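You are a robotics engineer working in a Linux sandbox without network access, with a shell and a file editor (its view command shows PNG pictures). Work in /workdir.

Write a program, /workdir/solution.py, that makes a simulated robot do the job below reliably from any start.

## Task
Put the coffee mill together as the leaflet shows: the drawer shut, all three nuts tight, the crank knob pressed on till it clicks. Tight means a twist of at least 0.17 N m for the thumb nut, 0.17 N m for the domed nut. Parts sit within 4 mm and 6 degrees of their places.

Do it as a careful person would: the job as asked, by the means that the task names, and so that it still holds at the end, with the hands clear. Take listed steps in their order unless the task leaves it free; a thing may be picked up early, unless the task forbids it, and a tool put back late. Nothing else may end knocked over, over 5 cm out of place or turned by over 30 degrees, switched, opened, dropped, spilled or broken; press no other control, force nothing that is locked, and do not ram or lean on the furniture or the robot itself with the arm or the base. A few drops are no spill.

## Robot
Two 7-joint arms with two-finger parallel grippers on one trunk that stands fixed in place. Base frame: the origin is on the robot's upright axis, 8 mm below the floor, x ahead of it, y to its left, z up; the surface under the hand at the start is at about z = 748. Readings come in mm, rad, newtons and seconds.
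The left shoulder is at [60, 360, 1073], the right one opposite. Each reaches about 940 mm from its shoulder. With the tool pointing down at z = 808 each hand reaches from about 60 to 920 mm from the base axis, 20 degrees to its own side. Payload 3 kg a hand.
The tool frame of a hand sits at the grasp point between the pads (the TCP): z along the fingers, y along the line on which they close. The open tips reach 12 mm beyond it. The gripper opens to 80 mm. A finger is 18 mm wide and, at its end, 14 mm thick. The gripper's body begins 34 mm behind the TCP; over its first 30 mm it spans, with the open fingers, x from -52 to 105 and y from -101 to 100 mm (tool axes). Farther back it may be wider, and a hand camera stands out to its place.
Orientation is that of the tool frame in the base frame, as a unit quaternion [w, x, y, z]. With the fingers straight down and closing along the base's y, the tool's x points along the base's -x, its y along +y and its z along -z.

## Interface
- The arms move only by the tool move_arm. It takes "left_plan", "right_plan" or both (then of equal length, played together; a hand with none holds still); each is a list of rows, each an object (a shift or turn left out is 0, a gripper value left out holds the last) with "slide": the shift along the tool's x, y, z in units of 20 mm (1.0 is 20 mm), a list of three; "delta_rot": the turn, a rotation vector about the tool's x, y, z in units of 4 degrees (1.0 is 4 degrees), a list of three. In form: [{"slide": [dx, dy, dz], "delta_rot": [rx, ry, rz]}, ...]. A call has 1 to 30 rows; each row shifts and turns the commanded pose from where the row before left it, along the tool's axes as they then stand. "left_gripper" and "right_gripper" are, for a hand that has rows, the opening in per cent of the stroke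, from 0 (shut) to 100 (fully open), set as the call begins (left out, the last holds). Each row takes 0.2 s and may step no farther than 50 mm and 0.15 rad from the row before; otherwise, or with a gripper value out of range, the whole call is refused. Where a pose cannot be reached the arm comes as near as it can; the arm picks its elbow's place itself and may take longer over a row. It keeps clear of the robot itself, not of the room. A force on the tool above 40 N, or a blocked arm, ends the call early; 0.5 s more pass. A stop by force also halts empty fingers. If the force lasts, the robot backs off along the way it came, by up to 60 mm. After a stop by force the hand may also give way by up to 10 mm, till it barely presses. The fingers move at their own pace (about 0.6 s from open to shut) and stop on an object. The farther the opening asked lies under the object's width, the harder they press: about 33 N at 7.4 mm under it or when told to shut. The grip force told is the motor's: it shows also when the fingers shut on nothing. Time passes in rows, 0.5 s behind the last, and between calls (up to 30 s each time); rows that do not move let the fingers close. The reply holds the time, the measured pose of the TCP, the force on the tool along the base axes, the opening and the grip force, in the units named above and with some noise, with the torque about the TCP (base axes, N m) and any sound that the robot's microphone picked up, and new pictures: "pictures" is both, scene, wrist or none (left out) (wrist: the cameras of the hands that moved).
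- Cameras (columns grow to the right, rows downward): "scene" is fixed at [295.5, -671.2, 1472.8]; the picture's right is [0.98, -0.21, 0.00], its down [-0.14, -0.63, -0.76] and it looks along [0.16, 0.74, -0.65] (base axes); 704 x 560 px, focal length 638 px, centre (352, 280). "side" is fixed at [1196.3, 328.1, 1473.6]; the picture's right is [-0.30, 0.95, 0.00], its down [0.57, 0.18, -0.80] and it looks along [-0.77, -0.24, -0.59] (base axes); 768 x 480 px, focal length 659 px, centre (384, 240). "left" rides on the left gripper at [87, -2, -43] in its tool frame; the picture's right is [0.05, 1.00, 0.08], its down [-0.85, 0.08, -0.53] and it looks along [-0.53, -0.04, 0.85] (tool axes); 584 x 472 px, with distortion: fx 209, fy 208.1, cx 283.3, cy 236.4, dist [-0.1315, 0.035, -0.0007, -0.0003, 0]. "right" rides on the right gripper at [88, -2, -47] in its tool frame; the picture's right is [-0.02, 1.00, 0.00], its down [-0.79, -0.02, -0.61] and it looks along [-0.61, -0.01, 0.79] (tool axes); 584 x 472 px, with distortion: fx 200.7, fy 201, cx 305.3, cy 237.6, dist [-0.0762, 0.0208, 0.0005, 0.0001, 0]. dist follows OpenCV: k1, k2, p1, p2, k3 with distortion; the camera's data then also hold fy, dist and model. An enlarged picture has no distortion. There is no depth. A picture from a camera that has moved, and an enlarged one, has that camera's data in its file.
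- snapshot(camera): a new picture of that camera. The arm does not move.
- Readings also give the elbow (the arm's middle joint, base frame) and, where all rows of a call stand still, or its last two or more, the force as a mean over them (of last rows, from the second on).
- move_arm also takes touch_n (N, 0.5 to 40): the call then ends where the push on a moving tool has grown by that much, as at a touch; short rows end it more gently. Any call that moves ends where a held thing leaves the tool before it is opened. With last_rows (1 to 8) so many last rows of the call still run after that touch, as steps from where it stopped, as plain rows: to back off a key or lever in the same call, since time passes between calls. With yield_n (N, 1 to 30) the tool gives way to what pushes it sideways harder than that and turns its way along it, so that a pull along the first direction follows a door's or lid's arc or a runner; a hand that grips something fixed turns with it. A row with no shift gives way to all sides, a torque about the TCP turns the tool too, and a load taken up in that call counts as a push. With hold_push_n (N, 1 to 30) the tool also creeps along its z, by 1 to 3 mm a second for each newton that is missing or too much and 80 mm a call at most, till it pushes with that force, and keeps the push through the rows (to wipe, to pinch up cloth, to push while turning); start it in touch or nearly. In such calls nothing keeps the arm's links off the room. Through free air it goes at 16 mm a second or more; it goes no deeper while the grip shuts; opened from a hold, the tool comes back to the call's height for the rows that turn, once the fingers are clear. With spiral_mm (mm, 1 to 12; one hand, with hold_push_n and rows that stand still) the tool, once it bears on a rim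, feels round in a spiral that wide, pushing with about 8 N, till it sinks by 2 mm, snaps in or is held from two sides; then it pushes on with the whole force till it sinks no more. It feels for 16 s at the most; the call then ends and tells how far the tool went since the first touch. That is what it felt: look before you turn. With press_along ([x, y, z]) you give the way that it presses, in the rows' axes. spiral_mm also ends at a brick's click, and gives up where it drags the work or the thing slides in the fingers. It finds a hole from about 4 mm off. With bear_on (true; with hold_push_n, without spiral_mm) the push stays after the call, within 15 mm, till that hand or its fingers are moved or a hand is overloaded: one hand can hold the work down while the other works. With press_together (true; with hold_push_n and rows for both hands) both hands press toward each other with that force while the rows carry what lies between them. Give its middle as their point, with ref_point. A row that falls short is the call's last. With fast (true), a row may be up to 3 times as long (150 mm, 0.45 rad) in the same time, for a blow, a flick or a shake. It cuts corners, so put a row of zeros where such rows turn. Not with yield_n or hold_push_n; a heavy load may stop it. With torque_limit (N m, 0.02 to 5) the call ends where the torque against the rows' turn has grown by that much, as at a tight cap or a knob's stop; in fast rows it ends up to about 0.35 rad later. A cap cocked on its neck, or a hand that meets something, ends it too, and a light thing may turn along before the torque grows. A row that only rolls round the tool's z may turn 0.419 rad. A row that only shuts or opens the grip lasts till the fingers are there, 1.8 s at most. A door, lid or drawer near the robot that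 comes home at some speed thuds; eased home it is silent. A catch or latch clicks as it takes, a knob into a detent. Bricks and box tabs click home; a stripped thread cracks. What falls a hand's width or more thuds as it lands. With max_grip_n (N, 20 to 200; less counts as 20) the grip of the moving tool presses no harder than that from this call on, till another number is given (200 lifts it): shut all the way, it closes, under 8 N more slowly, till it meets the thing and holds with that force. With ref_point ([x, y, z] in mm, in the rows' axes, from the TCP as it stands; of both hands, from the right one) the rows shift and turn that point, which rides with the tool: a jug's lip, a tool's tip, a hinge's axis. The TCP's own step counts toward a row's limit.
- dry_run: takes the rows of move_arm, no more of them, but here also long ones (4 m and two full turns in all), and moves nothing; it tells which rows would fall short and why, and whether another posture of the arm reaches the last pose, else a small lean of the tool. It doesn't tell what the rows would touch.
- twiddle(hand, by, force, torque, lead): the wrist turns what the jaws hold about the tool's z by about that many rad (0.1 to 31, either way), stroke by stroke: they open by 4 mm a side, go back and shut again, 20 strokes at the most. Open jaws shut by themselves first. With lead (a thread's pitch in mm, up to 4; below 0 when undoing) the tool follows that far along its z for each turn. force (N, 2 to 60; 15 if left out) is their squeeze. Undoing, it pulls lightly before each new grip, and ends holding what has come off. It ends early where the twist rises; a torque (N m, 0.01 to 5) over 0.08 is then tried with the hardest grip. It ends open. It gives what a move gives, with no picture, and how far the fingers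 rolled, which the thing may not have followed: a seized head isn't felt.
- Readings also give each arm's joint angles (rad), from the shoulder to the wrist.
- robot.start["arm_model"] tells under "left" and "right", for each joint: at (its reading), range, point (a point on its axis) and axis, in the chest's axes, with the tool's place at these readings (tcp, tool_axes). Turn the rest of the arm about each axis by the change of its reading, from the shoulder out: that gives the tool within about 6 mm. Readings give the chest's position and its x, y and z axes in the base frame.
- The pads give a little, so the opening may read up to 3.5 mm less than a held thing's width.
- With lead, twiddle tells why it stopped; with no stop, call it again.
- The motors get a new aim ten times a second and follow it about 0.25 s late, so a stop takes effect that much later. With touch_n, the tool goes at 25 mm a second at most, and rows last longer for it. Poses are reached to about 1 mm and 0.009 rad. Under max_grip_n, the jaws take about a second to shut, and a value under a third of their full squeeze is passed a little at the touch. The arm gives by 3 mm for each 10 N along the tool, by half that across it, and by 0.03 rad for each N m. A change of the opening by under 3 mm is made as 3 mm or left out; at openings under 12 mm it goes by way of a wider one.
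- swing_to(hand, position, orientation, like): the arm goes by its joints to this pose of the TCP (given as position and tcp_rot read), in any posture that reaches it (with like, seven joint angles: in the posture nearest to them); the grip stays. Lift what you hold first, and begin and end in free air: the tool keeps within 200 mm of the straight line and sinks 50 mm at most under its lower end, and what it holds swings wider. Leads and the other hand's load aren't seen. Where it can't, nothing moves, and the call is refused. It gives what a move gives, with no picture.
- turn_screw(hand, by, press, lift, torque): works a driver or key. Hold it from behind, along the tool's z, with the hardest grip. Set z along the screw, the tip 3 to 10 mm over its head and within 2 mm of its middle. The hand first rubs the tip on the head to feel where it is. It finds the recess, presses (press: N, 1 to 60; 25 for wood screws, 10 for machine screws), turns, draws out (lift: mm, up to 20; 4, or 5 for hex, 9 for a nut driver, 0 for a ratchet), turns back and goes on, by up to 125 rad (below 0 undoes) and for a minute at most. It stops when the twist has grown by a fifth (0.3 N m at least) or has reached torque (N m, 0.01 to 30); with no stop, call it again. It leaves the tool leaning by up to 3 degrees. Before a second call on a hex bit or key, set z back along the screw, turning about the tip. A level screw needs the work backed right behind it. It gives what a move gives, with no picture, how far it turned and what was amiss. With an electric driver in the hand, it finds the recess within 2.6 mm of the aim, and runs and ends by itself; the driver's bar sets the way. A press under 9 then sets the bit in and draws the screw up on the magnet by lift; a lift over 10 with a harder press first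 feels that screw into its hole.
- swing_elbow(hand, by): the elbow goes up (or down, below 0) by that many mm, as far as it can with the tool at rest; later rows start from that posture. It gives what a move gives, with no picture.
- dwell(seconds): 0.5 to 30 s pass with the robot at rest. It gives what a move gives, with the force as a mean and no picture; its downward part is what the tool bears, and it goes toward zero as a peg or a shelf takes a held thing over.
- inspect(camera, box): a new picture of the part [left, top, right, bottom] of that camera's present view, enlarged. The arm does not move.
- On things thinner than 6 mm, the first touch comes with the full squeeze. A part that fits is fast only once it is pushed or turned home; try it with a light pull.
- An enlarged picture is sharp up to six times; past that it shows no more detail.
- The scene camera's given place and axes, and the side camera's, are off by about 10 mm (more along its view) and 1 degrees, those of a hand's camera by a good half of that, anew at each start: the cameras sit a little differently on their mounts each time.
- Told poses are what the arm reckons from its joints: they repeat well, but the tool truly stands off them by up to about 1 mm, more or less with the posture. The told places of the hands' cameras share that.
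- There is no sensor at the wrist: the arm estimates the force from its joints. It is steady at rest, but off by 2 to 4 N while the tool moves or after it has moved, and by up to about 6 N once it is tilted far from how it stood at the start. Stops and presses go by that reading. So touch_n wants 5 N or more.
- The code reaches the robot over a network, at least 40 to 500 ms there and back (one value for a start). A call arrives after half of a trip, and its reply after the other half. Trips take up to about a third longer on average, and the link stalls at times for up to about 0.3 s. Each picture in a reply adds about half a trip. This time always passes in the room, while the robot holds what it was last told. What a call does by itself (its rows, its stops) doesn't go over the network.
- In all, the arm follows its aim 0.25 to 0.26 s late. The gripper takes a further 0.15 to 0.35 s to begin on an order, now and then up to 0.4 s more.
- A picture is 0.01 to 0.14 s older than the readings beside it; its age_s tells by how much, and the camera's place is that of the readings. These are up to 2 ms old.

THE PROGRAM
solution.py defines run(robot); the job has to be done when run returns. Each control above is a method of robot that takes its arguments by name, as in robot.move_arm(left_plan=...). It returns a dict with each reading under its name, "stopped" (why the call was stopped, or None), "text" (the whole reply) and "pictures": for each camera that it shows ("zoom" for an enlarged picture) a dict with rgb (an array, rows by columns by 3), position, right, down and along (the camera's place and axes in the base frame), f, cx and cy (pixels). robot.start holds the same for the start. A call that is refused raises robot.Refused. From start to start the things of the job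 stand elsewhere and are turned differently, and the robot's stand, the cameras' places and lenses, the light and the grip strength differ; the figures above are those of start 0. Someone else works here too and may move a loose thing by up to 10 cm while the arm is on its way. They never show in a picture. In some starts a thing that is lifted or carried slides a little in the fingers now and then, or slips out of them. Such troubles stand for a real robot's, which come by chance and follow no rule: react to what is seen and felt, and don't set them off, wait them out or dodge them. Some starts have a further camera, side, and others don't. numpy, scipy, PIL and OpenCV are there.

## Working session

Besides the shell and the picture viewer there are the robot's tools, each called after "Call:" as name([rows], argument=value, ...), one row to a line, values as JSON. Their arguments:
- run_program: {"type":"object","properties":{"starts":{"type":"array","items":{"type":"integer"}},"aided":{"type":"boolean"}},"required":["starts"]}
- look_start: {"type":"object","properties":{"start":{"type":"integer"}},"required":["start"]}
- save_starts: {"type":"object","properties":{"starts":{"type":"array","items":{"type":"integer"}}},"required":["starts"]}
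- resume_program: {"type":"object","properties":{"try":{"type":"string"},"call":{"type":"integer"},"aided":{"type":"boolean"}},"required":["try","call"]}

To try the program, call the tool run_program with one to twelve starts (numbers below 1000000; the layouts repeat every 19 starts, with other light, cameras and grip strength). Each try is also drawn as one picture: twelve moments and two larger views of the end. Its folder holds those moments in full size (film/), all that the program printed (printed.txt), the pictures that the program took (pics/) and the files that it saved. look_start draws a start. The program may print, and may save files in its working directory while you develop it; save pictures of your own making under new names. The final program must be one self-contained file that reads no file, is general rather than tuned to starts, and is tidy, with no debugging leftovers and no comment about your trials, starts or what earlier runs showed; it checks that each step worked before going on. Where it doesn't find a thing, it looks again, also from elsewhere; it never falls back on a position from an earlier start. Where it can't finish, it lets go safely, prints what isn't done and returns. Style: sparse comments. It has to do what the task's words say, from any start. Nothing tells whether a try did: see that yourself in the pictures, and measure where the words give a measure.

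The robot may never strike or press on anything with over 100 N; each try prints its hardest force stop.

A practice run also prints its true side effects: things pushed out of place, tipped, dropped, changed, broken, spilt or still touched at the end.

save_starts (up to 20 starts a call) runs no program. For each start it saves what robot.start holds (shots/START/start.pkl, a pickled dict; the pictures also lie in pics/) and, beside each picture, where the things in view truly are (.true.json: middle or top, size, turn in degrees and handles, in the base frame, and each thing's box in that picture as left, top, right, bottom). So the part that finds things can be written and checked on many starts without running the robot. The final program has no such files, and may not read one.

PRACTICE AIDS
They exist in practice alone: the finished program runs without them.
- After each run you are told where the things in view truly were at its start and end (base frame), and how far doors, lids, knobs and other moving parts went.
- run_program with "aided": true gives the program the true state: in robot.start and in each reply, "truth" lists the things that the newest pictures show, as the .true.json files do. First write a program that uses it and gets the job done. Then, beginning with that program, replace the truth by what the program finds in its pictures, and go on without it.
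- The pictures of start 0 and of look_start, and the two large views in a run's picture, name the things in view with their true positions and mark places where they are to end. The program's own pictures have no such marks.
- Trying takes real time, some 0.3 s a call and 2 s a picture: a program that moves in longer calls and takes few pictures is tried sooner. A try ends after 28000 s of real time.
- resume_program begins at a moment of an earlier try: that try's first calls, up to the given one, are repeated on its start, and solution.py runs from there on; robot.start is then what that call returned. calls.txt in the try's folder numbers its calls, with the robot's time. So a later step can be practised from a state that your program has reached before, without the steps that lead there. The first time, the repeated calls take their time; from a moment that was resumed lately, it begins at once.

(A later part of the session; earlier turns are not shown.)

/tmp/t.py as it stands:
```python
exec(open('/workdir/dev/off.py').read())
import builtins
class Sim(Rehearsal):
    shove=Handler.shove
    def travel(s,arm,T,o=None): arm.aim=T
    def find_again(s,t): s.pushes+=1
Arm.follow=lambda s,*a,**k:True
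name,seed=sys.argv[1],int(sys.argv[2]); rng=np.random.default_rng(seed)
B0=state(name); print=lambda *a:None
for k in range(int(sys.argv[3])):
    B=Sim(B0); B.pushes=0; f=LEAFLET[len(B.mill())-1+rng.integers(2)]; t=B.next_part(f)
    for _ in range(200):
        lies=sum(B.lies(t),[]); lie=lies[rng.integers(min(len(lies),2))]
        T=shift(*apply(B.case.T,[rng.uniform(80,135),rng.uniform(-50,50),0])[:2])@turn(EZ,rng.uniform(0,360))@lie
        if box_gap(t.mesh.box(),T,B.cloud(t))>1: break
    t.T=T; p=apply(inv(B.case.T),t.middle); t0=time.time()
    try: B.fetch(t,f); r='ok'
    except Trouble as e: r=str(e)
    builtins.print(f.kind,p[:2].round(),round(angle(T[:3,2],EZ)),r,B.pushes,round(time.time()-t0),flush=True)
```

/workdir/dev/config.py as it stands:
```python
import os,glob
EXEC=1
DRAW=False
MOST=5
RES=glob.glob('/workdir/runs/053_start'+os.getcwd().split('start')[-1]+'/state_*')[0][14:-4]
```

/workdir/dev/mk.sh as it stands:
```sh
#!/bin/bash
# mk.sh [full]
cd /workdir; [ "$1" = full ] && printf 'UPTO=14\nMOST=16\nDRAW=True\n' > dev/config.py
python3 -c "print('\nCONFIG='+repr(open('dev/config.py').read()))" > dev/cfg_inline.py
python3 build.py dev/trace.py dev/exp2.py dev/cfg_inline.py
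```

```bash
cd /workdir && pkill -f /tmp/t.py; dev/mk.sh full; sed -i 's/DRAW=True/DRAW=False/' dev/config.py; sed -i 's/MOST=16/MOST=30/' dev/config.py; dev/mk.sh; cat dev/tr.sh
```

```text
2638 lines
2638 lines
#!/bin/bash
# troubles of a run
for d in /workdir/runs/$1_start*; do echo "=== ${d##*start}"; grep -h "trying again\|TROUBLE\|FAILED\|DONE\|^## " $d/log.txt | sed 's/; trying again//; s/the \(left\|right\) arm stopped: stopped in row [0-9]* ([a-z]* hand): the held thing left.*/SLIP/; s/!! TROUBLE//; s/mount>put_on>//' | cut -c1-130 | awk '{if ($0 ~ /^ t=/) print; else if ($0 ~ /^(DONE|FAILED|## )/) print; else printf "%s", $0}'; done
```

Call:
run_program(starts=[138,139,140,141,142,143,144,145,146,147,148,149])

```text
start 138: the program ran to its end; ended at 1511 s after 786 calls; force stops 1, the hardest at 40 N; side effects: none; picture: runs/061_start138/film.png
truly, at the start (base frame, mm): mill case middle [557.0, 62.0, 819.0], turned 22.0 degrees; grounds drawer middle [466.0, 264.0, 759.0], turned -46.0 degrees; burr ring middle [485.0, 464.0, 752.0], turned 44.0 degrees; burr spindle middle [643.0, 383.0, 808.0], turned -39.0 degrees; bean hopper middle [624.0, 503.0, 759.0], turned -94.0 degrees; bridge bar middle [633.0, -176.0, 752.0], turned -96.0 degrees; half lid middle [390.0, -334.0, 747.0], turned -109.0 degrees; half lid middle [540.0, -349.0, 747.0], turned 69.0 degrees; spacer sleeve middle [400.0, -28.0, 742.0], turned -178.0 degrees; setting ring middle [506.0, -96.0, 739.0], turned 6.0 degrees; crank arm middle [766.0, 61.0, 748.0], turned -64.0 degrees; thumb nut middle [568.0, -56.0, 742.0], turned -109.0 degrees; thumb nut middle [407.0, 122.0, 742.0], turned -41.0 degrees; domed nut middle [666.0, -374.0, 745.0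], turned 118.0 degrees; crank knob middle [766.0, -33.0, 749.0], turned 119.0 degrees; spindle holder middle [727.0, 196.0, 747.0], turned -84.0 degrees
truly, at the end (base frame, mm): mill case middle [560.0, 118.0, 819.0], turned 36.0 degrees; grounds drawer middle [573.0, 100.0, 771.0], turned 36.0 degrees; burr ring middle [560.0, 118.0, 829.0], turned -24.0 degrees; burr spindle middle [560.0, 118.0, 864.0], turned -59.0 degrees; bean hopper middle [560.0, 118.0, 859.0], turned -140.0 degrees; bridge bar middle [560.0, 119.0, 888.0], turned -143.0 degrees; half lid middle [541.0, 144.0, 890.0], turned 37.0 degrees; half lid middle [579.0, 92.0, 890.0], turned -144.0 degrees; spacer sleeve middle [560.0, 119.0, 899.0], turned -168.0 degrees; setting ring middle [560.0, 119.0, 911.0], turned 32.0 degrees; crank arm middle [595.0, 144.0, 927.0], turned 37.0 degrees; thumb nut middle [510.0, 82.0, 899.0], turned 6.0 degrees; thumb nut middle [610.0, 155.0, 899.0], turned 11.0 degrees; domed nut middle [560.0, 119.0, 936.0], turned -167.0 degrees; crank knob middle [632.0, 172.0, 943.0], turned 116.0 degrees

start 139: the program ran to its end; ended at 1653 s after 860 calls; force stops 0; side effects: none; picture: runs/061_start139/film.png
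truly, at the start (base frame, mm): mill case middle [712.0, 102.0, 817.0], turned 135.0 degrees; grounds drawer middle [402.0, 289.0, 757.0], turned -70.0 degrees; burr ring middle [465.0, 106.0, 750.0], turned -66.0 degrees; burr spindle middle [562.0, 164.0, 806.0], turned 44.0 degrees; bean hopper middle [439.0, 489.0, 757.0], turned 162.0 degrees; bridge bar middle [604.0, -101.0, 751.0], turned -62.0 degrees; half lid middle [453.0, -297.0, 745.0], turned -71.0 degrees; half lid middle [659.0, -322.0, 745.0], turned -120.0 degrees; spacer sleeve middle [730.0, -106.0, 740.0], turned 41.0 degrees; setting ring middle [516.0, 46.0, 737.0], turned 119.0 degrees; crank arm middle [504.0, 7.0, 751.0], turned -109.0 degrees; thumb nut middle [844.0, -130.0, 740.0], turned 33.0 degrees; thumb nut middle [532.0, 257.0, 740.0], turned 77.0 degrees; domed nut middle [825.0, -35.0, 743.0], turned 143.0 degrees; crank knob middle [403.0, -35.0, 747.0], turned 128.0 degrees; spindle holder middle [651.0, 266.0, 745.0], turned -77.0 degrees
truly, at the end (base frame, mm): mill case middle [652.0, 80.0, 817.0], turned 31.0 degrees; grounds drawer middle [665.0, 61.0, 769.0], turned 31.0 degrees; burr ring middle [653.0, 79.0, 827.0], turned -141.0 degrees; burr spindle middle [652.0, 79.0, 862.0], turned 25.0 degrees; bean hopper middle [652.0, 79.0, 857.0], turned 146.0 degrees; bridge bar middle [653.0, 79.0, 886.0], turned -149.0 degrees; half lid middle [635.0, 108.0, 888.0], turned 31.0 degrees; half lid middle [669.0, 52.0, 888.0], turned -149.0 degrees; spacer sleeve middle [653.0, 80.0, 896.0], turned 69.0 degrees; setting ring middle [653.0, 80.0, 908.0], turned 28.0 degrees; crank arm middle [690.0, 102.0, 925.0], turned 31.0 degrees; thumb nut middle [705.0, 111.0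, 896.0], turned -124.0 degrees; thumb nut middle [600.0, 48.0, 896.0], turned -178.0 degrees; domed nut middle [653.0, 80.0, 933.0], turned 176.0 degrees; crank knob middle [729.0, 125.0, 941.0], turned 120.0 degrees

start 140: the program ran to its end; ended at 1564 s after 864 calls; force stops 0; side effects: none; picture: runs/061_start140/film.png
truly, at the start (base frame, mm): mill case middle [615.0, 68.0, 816.0], turned 161.0 degrees; grounds drawer middle [403.0, 169.0, 759.0], turned 65.0 degrees; burr ring middle [730.0, 357.0, 752.0], turned -26.0 degrees; burr spindle middle [648.0, 384.0, 805.0], turned 67.0 degrees; bean hopper middle [366.0, 326.0, 759.0], turned -172.0 degrees; bridge bar middle [645.0, -126.0, 753.0], turned -94.0 degrees; half lid middle [615.0, -312.0, 748.0], turned -156.0 degrees; half lid middle [526.0, -354.0, 748.0], turned -109.0 degrees; spacer sleeve middle [341.0, -16.0, 742.0], turned 109.0 degrees; setting ring middle [437.0, -51.0, 740.0], turned -75.0 degrees; crank arm middle [354.0, -338.0, 748.0], turned 123.0 degrees; thumb nut middle [714.0, -188.0, 742.0], turned 5.0 degrees; thumb nut middle [381.0, -327.0, 742.0], turned 94.0 degrees; domed nut middle [526.0, 133.0, 745.0], turned 178.0 degrees; crank knob middle [443.0, -225.0, 750.0], turned -95.0 degrees; spindle holder middle [564.0, 234.0, 747.0], turned -126.0 degrees
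truly, at the end (base frame, mm): mill case middle [660.0, 69.0, 816.0], turned -79.0 degrees; grounds drawer middle [639.0, 65.0, 770.0], turned -79.0 degrees; burr ring middle [660.0, 68.0, 826.0], turned -34.0 degrees; burr spindle middle [660.0, 69.0, 859.0], turned 7.0 degrees; bean hopper middle [660.0, 68.0, 854.0], turned 155.0 degrees; bridge bar middle [660.0, 68.0, 882.0], turned -80.0 degrees; half lid middle [629.0, 63.0, 883.0], turned 101.0 degrees; half lid middle [690.0, 74.0, 883.0], turned -80.0 degrees; spacer sleeve middle [660.0, 68.0, 892.0], turned 164.0 degrees; setting ring middle [660.0, 69.0, 903.0], turned 8.0 degrees; crank arm middle [669.0, 28.0, 919.0], turned -78.0 degrees; thumb nut middle [671.0, 11.0, 892.0], turned 134.0 degrees; thumb nut middle [649.0, 127.0, 892.0], turned -153.0 degrees; domed nut middle [660.0, 69.0, 927.0], turned 27.0 degrees; crank knob middle [678.0, -15.0, 934.0], turned -144.0 degrees

start 141: the program ran to its end; ended at 1749 s after 939 calls; force stops 0; side effects: none; picture: runs/061_start141/film.png
truly, at the start (base frame, mm): mill case middle [712.0, 65.0, 814.0], turned 97.0 degrees; grounds drawer middle [416.0, 50.0, 756.0], turned 7.0 degrees; burr ring middle [609.0, 284.0, 748.0], turned 140.0 degrees; burr spindle middle [388.0, 272.0, 803.0], turned 132.0 degrees; bean hopper middle [497.0, 243.0, 756.0], turned 43.0 degrees; bridge bar middle [728.0, -148.0, 750.0], turned -73.0 degrees; half lid middle [705.0, -371.0, 744.0], turned -11.0 degrees; half lid middle [892.0, -157.0, 744.0], turned -33.0 degrees; spacer sleeve middle [597.0, -222.0, 739.0], turned 23.0 degrees; setting ring middle [834.0, -345.0, 736.0], turned -91.0 degrees; crank arm middle [562.0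, -394.0, 745.0], turned -155.0 degrees; thumb nut middle [590.0, -138.0, 739.0], turned 133.0 degrees; thumb nut middle [631.0, -42.0, 739.0], turned 71.0 degrees; domed nut middle [500.0, -347.0, 742.0], turned -131.0 degrees; crank knob middle [474.0, -195.0, 746.0], turned 175.0 degrees; spindle holder middle [646.0, 207.0, 744.0], turned -76.0 degrees
truly, at the end (base frame, mm): mill case middle [634.0, 68.0, 814.0], turned -37.0 degrees; grounds drawer middle [621.0, 50.0, 767.0], turned -37.0 degrees; burr ring middle [634.0, 68.0, 824.0], turned 101.0 degrees; burr spindle middle [634.0, 68.0, 858.0], turned 49.0 degrees; bean hopper middle [635.0, 67.0, 852.0], turned 8.0 degrees; bridge bar middle [635.0, 68.0, 881.0], turned -37.0 degrees; half lid middle [654.0, 93.0, 883.0], turned -37.0 degrees; half lid middle [615.0, 42.0, 883.0], turned 143.0 degrees; spacer sleeve middle [635.0, 67.0, 891.0], turned 66.0 degrees; setting ring middle [635.0, 67.0, 903.0], turned -39.0 degrees; crank arm middle [669.0, 43.0, 919.0], turned -35.0 degrees; thumb nut middle [586.0, 104.0, 891.0], turned -42.0 degrees; thumb nut middle [682.0, 32.0, 891.0], turned 40.0 degrees; domed nut middle [635.0, 67.0, 927.0], turned 169.0 degrees; crank knob middle [706.0, 17.0, 934.0], turned -129.0 degrees

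start 142: the program ran to its end; ended at 1545 s after 829 calls; force stops 0; side effects: none; picture: runs/061_start142/film.png
truly, at the start (base frame, mm): mill case middle [640.0, -16.0, 833.0], turned -47.0 degrees; grounds drawer middle [463.0, 146.0, 774.0], turned -19.0 degrees; burr ring middle [667.0, 317.0, 766.0], turned -150.0 degrees; burr spindle middle [364.0, -31.0, 821.0], turned 175.0 degrees; bean hopper middle [432.0, 339.0, 774.0], turned 35.0 degrees; bridge bar middle [630.0, -233.0, 767.0], turned 111.0 degrees; half lid middle [474.0, -270.0, 762.0], turned -126.0 degrees; half lid middle [561.0, -383.0, 762.0], turned -170.0 degrees; spacer sleeve middle [479.0, -5.0, 757.0], turned 134.0 degrees; setting ring middle [431.0, -144.0, 754.0], turned -133.0 degrees; crank arm middle [358.0, -362.0, 763.0], turned 5.0 degrees; thumb nut middle [328.0, 55.0, 756.0], turned -32.0 degrees; thumb nut middle [393.0, -96.0, 756.0], turned 70.0 degrees; domed nut middle [742.0, -240.0, 759.0], turned 66.0 degrees; crank knob middle [493.0, -446.0, 764.0], turned 109.0 degrees; parts rest middle [611.0, -221.0, 756.0], turned -77.0 degrees
truly, at the end (base frame, mm): mill case middle [640.0, -15.0, 833.0], turned -138.0 degrees; grounds drawer middle [625.0, 1.0, 785.0], turned -138.0 degrees; burr ring middle [640.0, -15.0, 842.0], turned 162.0 degrees; burr spindle middle [640.0, -15.0, 876.0], turned 127.0 degrees; bean hopper middle [640.0, -14.0, 871.0], turned 47.0 degrees; bridge bar middle [639.0, -15.0, 900.0], turned 42.0 degrees; half lid middle [661.0, -39.0, 901.0], turned -138.0 degrees; half lid middle [619.0, 9.0, 901.0], turned 42.0 degrees; spacer sleeve middle [639.0, -15.0, 910.0], turned 88.0 degrees; setting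 ring middle [640.0, -15.0, 922.0], turned -141.0 degrees; crank arm middle [609.0, -44.0, 938.0], turned -137.0 degrees; thumb nut middle [595.0, -55.0, 910.0], turned -148.0 degrees; thumb nut middle [684.0, 25.0, 910.0], turned -13.0 degrees; domed nut middle [640.0, -15.0, 946.0], turned -82.0 degrees; crank knob middle [576.0, -75.0, 953.0], turned -108.0 degrees

start 143: the program ran to its end; ended at 259 s after 137 calls; force stops 0; side effects: wj mill drawer is still touched; picture: runs/061_start143/film.png
truly, at the start (base frame, mm): 
truly, at the end (base frame, mm): mill case middle [610.0, 307.0, 818.0], turned -96.0 degrees; grounds drawer middle [457.0, 152.0, 992.0], turned -19.0 degrees; burr ring middle [732.0, 356.0, 755.0], turned -127.0 degrees; burr spindle middle [689.0, 601.0, 807.0], turned -71.0 degrees; bean hopper middle [423.0, 573.0, 762.0], turned -100.0 degrees; bridge bar middle [649.0, 42.0, 756.0], turned -83.0 degrees; half lid middle [516.0, -67.0, 751.0], turned 69.0 degrees; half lid middle [765.0, 89.0, 751.0], turned -111.0 degrees; spacer sleeve middle [679.0, 183.0, 745.0], turned 91.0 degrees; setting ring middle [802.0, -57.0, 743.0], turned -8.0 degrees; crank arm middle [748.0, -77.0, 751.0], turned -59.0 degrees; thumb nut middle [617.0, 144.0, 745.0], turned -26.0 degrees; thumb nut middle [597.0, -140.0, 745.0], turned 8.0 degrees; domed nut middle [704.0, -127.0, 748.0], turned 112.0 degrees; crank knob middle [419.0, 45.0, 753.0], turned 147.0 degrees; parts rest middle [623.0, 39.0, 746.0], turned -83.0 degrees

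start 144: the program ran to its end; ended at 1644 s after 801 calls; force stops 0; side effects: none; picture: runs/061_start144/film.png
truly, at the start (base frame, mm): mill case middle [608.0, 129.0, 822.0], turned -65.0 degrees; grounds drawer middle [617.0, 444.0, 762.0], turned -167.0 degrees; burr ring middle [779.0, 169.0, 755.0], turned 173.0 degrees; burr spindle middle [803.0, 331.0, 811.0], turned -14.0 degrees; bean hopper middle [580.0, 277.0, 762.0], turned 74.0 degrees; bridge bar middle [664.0, -121.0, 755.0], turned 63.0 degrees; half lid middle [451.0, -315.0, 750.0], turned 177.0 degrees; half lid middle [730.0, -341.0, 750.0], turned -19.0 degrees; spacer sleeve middle [553.0, -106.0, 745.0], turned -16.0 degrees; setting ring middle [772.0, -113.0, 742.0], turned -87.0 degrees; crank arm middle [780.0, 12.0, 751.0], turned -4.0 degrees; thumb nut middle [750.0, 72.0, 745.0], turned 150.0 degrees; thumb nut middle [525.0, -47.0, 745.0], turned 87.0 degrees; domed nut middle [526.0, -206.0, 747.0], turned -96.0 degrees; crank knob middle [471.0, -77.0, 752.0], turned -126.0 degrees; parts rest middle [660.0, -114.0, 744.0], turned -91.0 degrees
truly, at the end (base frame, mm): mill case middle [608.0, 130.0, 822.0], turned -65.0 degrees; grounds drawer middle [588.0, 121.0, 774.0], turned -65.0 degrees; burr ring middle [608.0, 130.0, 832.0], turned -164.0 degrees; burr spindle middle [608.0, 130.0, 867.0], turned -70.0 degrees; bean hopper middle [608.0, 131.0, 862.0], turned 52.0 degrees; bridge bar middle [608.0, 130.0, 891.0], turned 115.0 degrees; half lid middle [638.0, 144.0, 893.0], turned -65.0 degrees; half lid middle [579.0, 117.0, 893.0], turned 115.0 degrees; spacer sleeve middle [608.0, 130.0, 902.0], turned -57.0 degrees; setting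 ring middle [608.0, 130.0, 913.0], turned -68.0 degrees; crank arm middle [627.0, 92.0, 930.0], turned -64.0 degrees; thumb nut middle [582.0, 186.0, 901.0], turned 82.0 degrees; thumb nut middle [634.0, 74.0, 901.0], turned 109.0 degrees; domed nut middle [608.0, 130.0, 938.0], turned 105.0 degrees; crank knob middle [647.0, 50.0, 946.0], turned -137.0 degrees

start 145: the program ran to its end; ended at 1753 s after 879 calls; force stops 0; side effects: none; picture: runs/061_start145/film.png
truly, at the start (base frame, mm): mill case middle [550.0, 185.0, 831.0], turned -87.0 degrees; grounds drawer middle [543.0, 532.0, 773.0], turned -9.0 degrees; burr ring middle [514.0, 414.0, 766.0], turned -89.0 degrees; burr spindle middle [682.0, 266.0, 820.0], turned -83.0 degrees; bean hopper middle [374.0, 242.0, 773.0], turned -25.0 degrees; bridge bar middle [620.0, -31.0, 767.0], turned -116.0 degrees; half lid middle [317.0, -182.0, 762.0], turned 162.0 degrees; half lid middle [462.0, -164.0, 762.0], turned -114.0 degrees; spacer sleeve middle [657.0, 95.0, 756.0], turned -15.0 degrees; setting ring middle [724.0, -166.0, 753.0], turned 10.0 degrees; crank arm middle [623.0, -166.0, 762.0], turned -55.0 degrees; thumb nut middle [374.0, -31.0, 756.0], turned 74.0 degrees; thumb nut middle [441.0, 94.0, 756.0], turned 145.0 degrees; domed nut middle [318.0, 77.0, 759.0], turned 68.0 degrees; crank knob middle [431.0, -3.0, 764.0], turned -79.0 degrees; parts rest middle [609.0, -23.0, 756.0], turned -98.0 degrees
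truly, at the end (base frame, mm): mill case middle [551.0, 185.0, 831.0], turned -87.0 degrees; grounds drawer middle [529.0, 184.0, 785.0], turned -87.0 degrees; burr ring middle [551.0, 185.0, 841.0], turned -102.0 degrees; burr spindle middle [551.0, 185.0, 874.0], turned -91.0 degrees; bean hopper middle [552.0, 186.0, 869.0], turned -53.0 degrees; bridge bar middle [551.0, 185.0, 897.0], turned -87.0 degrees; half lid middle [520.0, 184.0, 899.0], turned 93.0 degrees; half lid middle [583.0, 187.0, 899.0], turned -87.0 degrees; spacer sleeve middle [551.0, 185.0, 908.0], turned -66.0 degrees; setting ring middle [551.0, 185.0, 919.0], turned 1.0 degrees; crank arm middle [555.0, 143.0, 935.0], turned -85.0 degrees; thumb nut middle [554.0, 126.0, 908.0], turned -61.0 degrees; thumb nut middle [548.0, 245.0, 908.0], turned 37.0 degrees; domed nut middle [551.0, 185.0, 943.0], turned 100.0 degrees; crank knob middle [559.0, 99.0, 950.0], turned -130.0 degrees; spindle holder middle [596.0, 384.0, 761.0], turned 78.0 degrees

start 146: the program ran to its end; ended at 1811 s after 915 calls; force stops 0; side effects: none; picture: runs/061_start146/film.png
truly, at the start (base frame, mm): 
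truly, at the end (base frame, mm): mill case middle [692.0, 366.0, 823.0], turned -57.0 degrees; grounds drawer middle [674.0, 354.0, 777.0], turned -57.0 degrees; burr ring middle [691.0, 366.0, 832.0], turned 19.0 degrees; burr spindle middle [692.0, 367.0, 865.0], turned 28.0 degrees; bean hopper middle [692.0, 366.0, 860.0], turned -43.0 degrees; bridge bar middle [692.0, 367.0, 888.0], turned -57.0 degrees; half lid middle [718.0, 384.0, 890.0], turned -56.0 degrees; half lid middle [666.0, 349.0, 890.0], turned 123.0 degrees; spacer sleeve middle [692.0, 366.0, 898.0], turned -156.0 degrees; setting ring middle [692.0, 366.0, 909.0], turned -149.0 degrees; crank arm middle [715.0, 332.0, 925.0], turned -56.0 degrees; thumb nut middle [724.0, 317.0, 898.0], turned 173.0 degrees; thumb nut middle [660.0, 415.0, 898.0], turned 38.0 degrees; domed nut middle [692.0, 366.0, 933.0], turned 147.0 degrees; crank knob middle [739.0, 296.0, 940.0], turned 125.0 degrees

start 147: the program ran to its end; ended at 2290 s after 1167 calls; force stops 0; side effects: none; picture: runs/061_start147/film.png
truly, at the start (base frame, mm): mill case middle [628.0, 105.0, 817.0], turned 39.0 degrees; grounds drawer middle [555.0, 347.0, 757.0], turned -12.0 degrees; burr ring middle [696.0, 363.0, 750.0], turned 96.0 degrees; burr spindle middle [380.0, 267.0, 806.0], turned -179.0 degrees; bean hopper middle [457.0, 124.0, 757.0], turned -93.0 degrees; bridge bar middle [682.0, -81.0, 750.0], turned -89.0 degrees; half lid middle [539.0, -244.0, 745.0], turned 164.0 degrees; half lid middle [877.0, -125.0, 745.0], turned -41.0 degrees; spacer sleeve middle [803.0, -31.0, 740.0], turned 61.0 degrees; setting ring middle [455.0, -18.0, 737.0], turned -144.0 degrees;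 crank arm middle [520.0, -103.0, 746.0], turned 102.0 degrees; thumb nut middle [442.0, -122.0, 740.0], turned 23.0 degrees; thumb nut middle [726.0, -237.0, 740.0], turned 69.0 degrees; domed nut middle [643.0, -333.0, 743.0], turned 55.0 degrees; crank knob middle [777.0, -336.0, 747.0], turned 62.0 degrees; spindle holder middle [679.0, 278.0, 745.0], turned -84.0 degrees
truly, at the end (base frame, mm): mill case middle [610.0, 107.0, 817.0], turned -81.0 degrees; grounds drawer middle [588.0, 104.0, 769.0], turned -81.0 degrees; burr ring middle [611.0, 106.0, 827.0], turned 90.0 degrees; burr spindle middle [610.0, 107.0, 862.0], turned -176.0 degrees; bean hopper middle [611.0, 106.0, 857.0], turned -98.0 degrees; bridge bar middle [611.0, 107.0, 886.0], turned -81.0 degrees; half lid middle [644.0, 111.0, 888.0], turned -81.0 degrees; half lid middle [578.0, 101.0, 888.0], turned 99.0 degrees; spacer sleeve middle [611.0, 106.0, 896.0], turned 74.0 degrees; setting ring middle [611.0, 107.0, 908.0], turned -175.0 degrees; crank arm middle [617.0, 64.0, 925.0], turned -81.0 degrees; thumb nut middle [620.0, 46.0, 896.0], turned -80.0 degrees; thumb nut middle [601.0, 167.0, 896.0], turned 27.0 degrees; domed nut middle [611.0, 107.0, 933.0], turned -151.0 degrees; crank knob middle [625.0, 19.0, 941.0], turned -121.0 degrees

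start 148: the program ran to its end; ended at 1564 s after 670 calls; force stops 0; side effects: none; picture: runs/061_start148/film.png
truly, at the start (base frame, mm): mill case middle [535.0, 180.0, 818.0], turned -66.0 degrees; grounds drawer middle [426.0, 335.0, 761.0], turned 79.0 degrees; burr ring middle [663.0, 472.0, 755.0], turned 140.0 degrees; burr spindle middle [665.0, 365.0, 807.0], turned 16.0 degrees; bean hopper middle [462.0, 465.0, 762.0], turned 102.0 degrees; bridge bar middle [637.0, 38.0, 756.0], turned -78.0 degrees; half lid middle [595.0, -167.0, 750.0], turned -124.0 degrees; half lid middle [448.0, -97.0, 750.0], turned 137.0 degrees; spacer sleeve middle [659.0, 210.0, 745.0], turned -33.0 degrees; setting ring middle [391.0, 86.0, 742.0], turned 130.0 degrees; crank arm middle [736.0, -155.0, 751.0], turned -61.0 degrees; thumb nut middle [444.0, 117.0, 745.0], turned -115.0 degrees; thumb nut middle [481.0, 35.0, 745.0], turned -107.0 degrees; domed nut middle [707.0, -189.0, 748.0], turned 127.0 degrees; crank knob middle [348.0, -8.0, 752.0], turned -47.0 degrees; spindle holder middle [543.0, 389.0, 750.0], turned -46.0 degrees
truly, at the end (base frame, mm): mill case middle [533.0, 220.0, 818.0], turned -81.0 degrees; grounds drawer middle [513.0, 216.0, 773.0], turned -81.0 degrees; burr ring middle [533.0, 220.0, 827.0], turned 114.0 degrees; burr spindle middle [533.0, 220.0, 859.0], turned 6.0 degrees; bean hopper middle [533.0, 220.0, 854.0], turned 35.0 degrees; bridge bar middle [533.0, 220.0, 881.0], turned -81.0 degrees; half lid middle [503.0, 216.0, 883.0], turned 99.0 degrees; half lid middle [563.0, 225.0, 883.0], turned -81.0 degrees; spacer sleeve middle [677.0, 218.0, 746.0], turned -48.0 degrees; setting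 ring middle [391.0, 86.0, 742.0], turned 130.0 degrees; crank arm middle [736.0, -155.0, 751.0], turned -61.0 degrees; thumb nut middle [543.0, 163.0, 891.0], turned 0.0 degrees; thumb nut middle [524.0, 276.0, 891.0], turned -25.0 degrees; domed nut middle [707.0, -189.0, 748.0], turned 127.0 degrees; crank knob middle [348.0, -8.0, 752.0], turned -47.0 degrees; leaflet middle [844.0, 194.0, 866.0], turned -83.0 degrees

start 149: the program ran to its end; ended at 1764 s after 903 calls; force stops 0; side effects: none; picture: runs/061_start149/film.png
truly, at the start (base frame, mm): mill case middle [620.0, 184.0, 817.0], turned -76.0 degrees; grounds drawer middle [474.0, 303.0, 758.0], turned -95.0 degrees; burr ring middle [684.0, 497.0, 751.0], turned 104.0 degrees; burr spindle middle [495.0, 168.0, 805.0], turned 82.0 degrees; bean hopper middle [549.0, 481.0, 759.0], turned 118.0 degrees; bridge bar middle [672.0, -37.0, 752.0], turned -50.0 degrees; half lid middle [512.0, -148.0, 747.0], turned -166.0 degrees; half lid middle [616.0, -210.0, 747.0], turned -12.0 degrees; spacer sleeve middle [618.0, 299.0, 741.0], turned 168.0 degrees; setting ring middle [788.0, -116.0, 739.0], turned 152.0 degrees; crank arm middle [473.0, 21.0, 747.0], turned 96.0 degrees; thumb nut middle [522.0, 28.0, 741.0], turned -145.0 degrees; thumb nut middle [405.0, 191.0, 741.0], turned 177.0 degrees; domed nut middle [499.0, 79.0, 744.0], turned -121.0 degrees; crank knob middle [659.0, 76.0, 749.0], turned 12.0 degrees; parts rest middle [660.0, -42.0, 742.0], turned -55.0 degrees
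truly, at the end (base frame, mm): mill case middle [561.0, 184.0, 817.0], turned -121.0 degrees; grounds drawer middle [542.0, 194.0, 770.0], turned -121.0 degrees; burr ring middle [562.0, 183.0, 826.0], turned 59.0 degrees; burr spindle middle [561.0, 184.0, 860.0], turned 145.0 degrees; bean hopper middle [562.0, 184.0, 855.0], turned 90.0 degrees; bridge bar middle [561.0, 184.0, 883.0], turned -121.0 degrees; half lid middle [534.0, 201.0, 885.0], turned 59.0 degrees; half lid middle [589.0, 168.0, 885.0], turned -121.0 degrees; spacer sleeve middle [561.0, 183.0, 893.0], turned -128.0 degrees; setting ring middle [561.0, 184.0, 905.0], turned -123.0 degrees; crank arm middle [541.0, 147.0, 921.0], turned -119.0 degrees; thumb nut middle [530.0, 132.0, 893.0], turned -147.0 degrees; thumb nut middle [592.0, 235.0, 893.0], turned 86.0 degrees; domed nut middle [561.0, 184.0, 929.0], turned 160.0 degrees; crank knob middle [519.0, 108.0, 937.0], turned 95.0 degrees
```

```bash
cd /workdir; dev/tr.sh 061 | cut -c1-190
```

```text
=== 138
DONE t=1511 n=786
=== 139
the sleeve is not where it was t=166 n=79 make_room>move_in>put_aside>carry>take 
the setting ring lies otherwise than it seemed to t=1162 n=587 fit_part>fetch>take 
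DONE t=1653 n=860
=== 140
the right arm stopped: the held thing left the tool t=1000 n=533 fit_part>fetch>take>move>go 
DONE t=1564 n=864
=== 141
the left arm stopped: the held thing left the tool t=524 n=298 fit_part>line_up>travel>fly>go 
the right arm stopped: the held thing left the tool t=649 n=352 fit_part>fetch>carry>travel>fly>go 
the right arm stopped: the held thing left the tool t=1401 n=736 fit_part>line_up>travel>fly>go 
DONE t=1749 n=939
=== 142
the lid is not where it was t=924 n=480 fit_part>fetch>take 
DONE t=1545 n=829
=== 143
the drawer is not where it was t=159 n=81 fit_part>fetch>take 
the left arm stopped: out of reach t=232 n=107 fit_part>fetch>carry>travel>fly>go 
it found no way there; nothing moved t=239 n=112 recover>free_hands>swing>g>call>_answer BUG Refused('it found no way there; nothing moved') line 54
it found no way there; nothing moved t=243 n=117 recover>free_hands>swing>g>call>_answer BUG Refused('it found no way there; nothing moved') line 54
it found no way there; nothing moved t=249 n=122 recover>free_hands>swing>g>call>_answer BUG Refused('it found no way there; nothing moved') line 54
it found no way there; nothing moved t=251 n=125 recover>free_hands>swing>g>call>_answer BUG Refused('it found no way there; nothing moved') line 54
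it found no way there; nothing moved t=253 n=128 recover>free_hands>swing>g>call>_answer BUG Refused('it found no way there; nothing moved') line 54
it found no way there; nothing moved t=255 n=131 recover>free_hands>swing>g>call>_answer BUG Refused('it found no way there; nothing moved') line 54
it found no way there; nothing moved t=257 n=134 recover>free_hands>swing>g>call>_answer BUG Refused('it found no way there; nothing moved') line 54
it found no way there; nothing moved t=259 n=137 recover>free_hands>swing>g>call>_answer BUG Refused('it found no way there; nothing moved') line 54
FAILED t=259 n=137 Traceback (most recent call last):
    else: B.assemble(undone); B.withdraw(); print('DONE',now())=== 144
DONE t=1644 n=801
=== 145
the left arm stopped: the held thing left the tool t=882 n=423 fit_part>line_up>travel>fly>go 
the right arm stopped: the arm was blocked t=1463 n=720 fit_part 
the right arm stopped: the arm was blocked t=1477 n=727 recover>find_again>vantage>travel>fly>go 
DONE t=1752 n=879
=== 146
the ring is not where it was t=156 n=75 make_room>move_in>put_aside>carry>take 
the right arm stopped: the held thing left the tool t=754 n=377 fit_part>fetch>carry>travel>fly>go 
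the right arm stopped: the held thing left the tool t=1095 n=530 fit_part>fetch>carry>travel>fly>go 
DONE t=1810 n=915
=== 147
the domed nut has slipped t=869 n=405 fit_part>fetch>get_at>uncover>put_aside>carry>check_hold 
the thumb nut is not where it was t=904 n=424 fit_part>fetch>take 
the thumb nut is nowhere to be seen t=1044 n=513 recover>find_again>find_anywhere 
the thumb nut is not where it was t=1074 n=530 fit_part>fetch>carry>take 
the domed nut has slipped t=1154 n=585 fit_part>fetch>get_at>uncover>put_aside>carry>check_hold 
the thumb nut is not where it was t=1205 n=608 fit_part>fetch>take 
the domed nut is not where it was t=1287 n=657 fit_part>fetch>get_at>uncover>put_aside>carry>take 
DONE t=2290 n=1167
=== 148
the domed nut is not where it was t=586 n=287 fit_part>fetch>get_at>uncover>put_aside>carry>take 
the left arm stopped: the held thing left the tool t=1162 n=553 fit_part>fetch>carry>travel>fly>go 
found no way to get at the sleeve t=1185 n=566 fit_part>fetch>get_at 
found no way to get at the sleeve t=1233 n=579 fit_part>fetch>get_at 
found no way to get at the sleeve t=1280 n=592 fit_part>fetch>get_at 
found no way to get at the sleeve t=1327 n=605 fit_part>fetch>get_at 
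found no way to get at the sleeve t=1374 n=618 fit_part>fetch>get_at 
found no way to get at the sleeve t=1422 n=631 fit_part>fetch>get_at 
found no way to get at the sleeve t=1469 n=644 fit_part>fetch>get_at 
found no way to get at the sleeve t=1516 n=657 fit_part>fetch>get_at 
found no way to get at the sleeve t=1563 n=670 fit_part>fetch>get_at 
FAILED t=1563 n=670 Traceback (most recent call last):
    else: B.assemble(undone); B.withdraw(); print('DONE',now())=== 149
the lid did not go in t=994 n=486 fit_part>mount>put_on 
the lid did not go in t=1024 n=505 fit_part>mount>put_on 
the lid has turned in the fingers t=1034 n=511 fit_part>line_up>check_hold 
something lies where the lid was to go t=1056 n=520 fit_part>fetch>carry>set_down 
the lid did not go in t=1168 n=584 fit_part>mount>put_on 
DONE t=1764 n=903
```

```bash
cd /workdir && ls && wc -l src/*.py && cat dev/tr.sh dev/ctx.sh dev/mk.sh && ls runs | tail -15
```

```text
__pycache__
build.py
dev
lib0.py
pics
runs
shots
solution.py
src
start0
v
   164 src/a_geom.py
   297 src/b_vision.py
   177 src/c_parts.py
   284 src/d_arm.py
   221 src/e_bench.py
   386 src/e_survey.py
   325 src/f_hands.py
   158 src/g_site.py
   448 src/h_fit.py
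    93 src/i_job.py
  2553 total
#!/bin/bash
# troubles of a run
for d in /workdir/runs/$1_start*; do echo "=== ${d##*start}"; grep -h "trying again\|TROUBLE\|FAILED\|DONE\|^## " $d/log.txt | sed 's/; trying again//; s/the \(left\|right\) arm stopped: stopped in row [0-9]* ([a-z]* hand): the held thing left.*/SLIP/; s/!! TROUBLE//; s/mount>put_on>//' | cut -c1-130 | awk '{if ($0 ~ /^ t=/) print; else if ($0 ~ /^(DONE|FAILED|## )/) print; else printf "%s", $0}'; done
#!/bin/bash
# ctx.sh run start pattern before after [width]
grep -v "^  mill.* 0\.[5-9][0-9]*$\|bias\|elbow\|^== saved\|times; it has\|torque grew\|^    peck" /workdir/runs/$1_start$2/log.txt | grep -m${7:-1} -B$4 -A$5 "$3" | cut -c1-${6:-170}
#!/bin/bash
# mk.sh [full]
cd /workdir; [ "$1" = full ] && printf 'UPTO=14\nMOST=16\nDRAW=True\n' > dev/config.py
python3 -c "print('\nCONFIG='+repr(open('dev/config.py').read()))" > dev/cfg_inline.py
python3 build.py dev/trace.py dev/exp2.py dev/cfg_inline.py
058_start135
059_start132
060_start130
061_start138
061_start139
061_start140
061_start141
061_start142
061_start143
061_start144
061_start145
061_start146
061_start147
061_start148
061_start149
```

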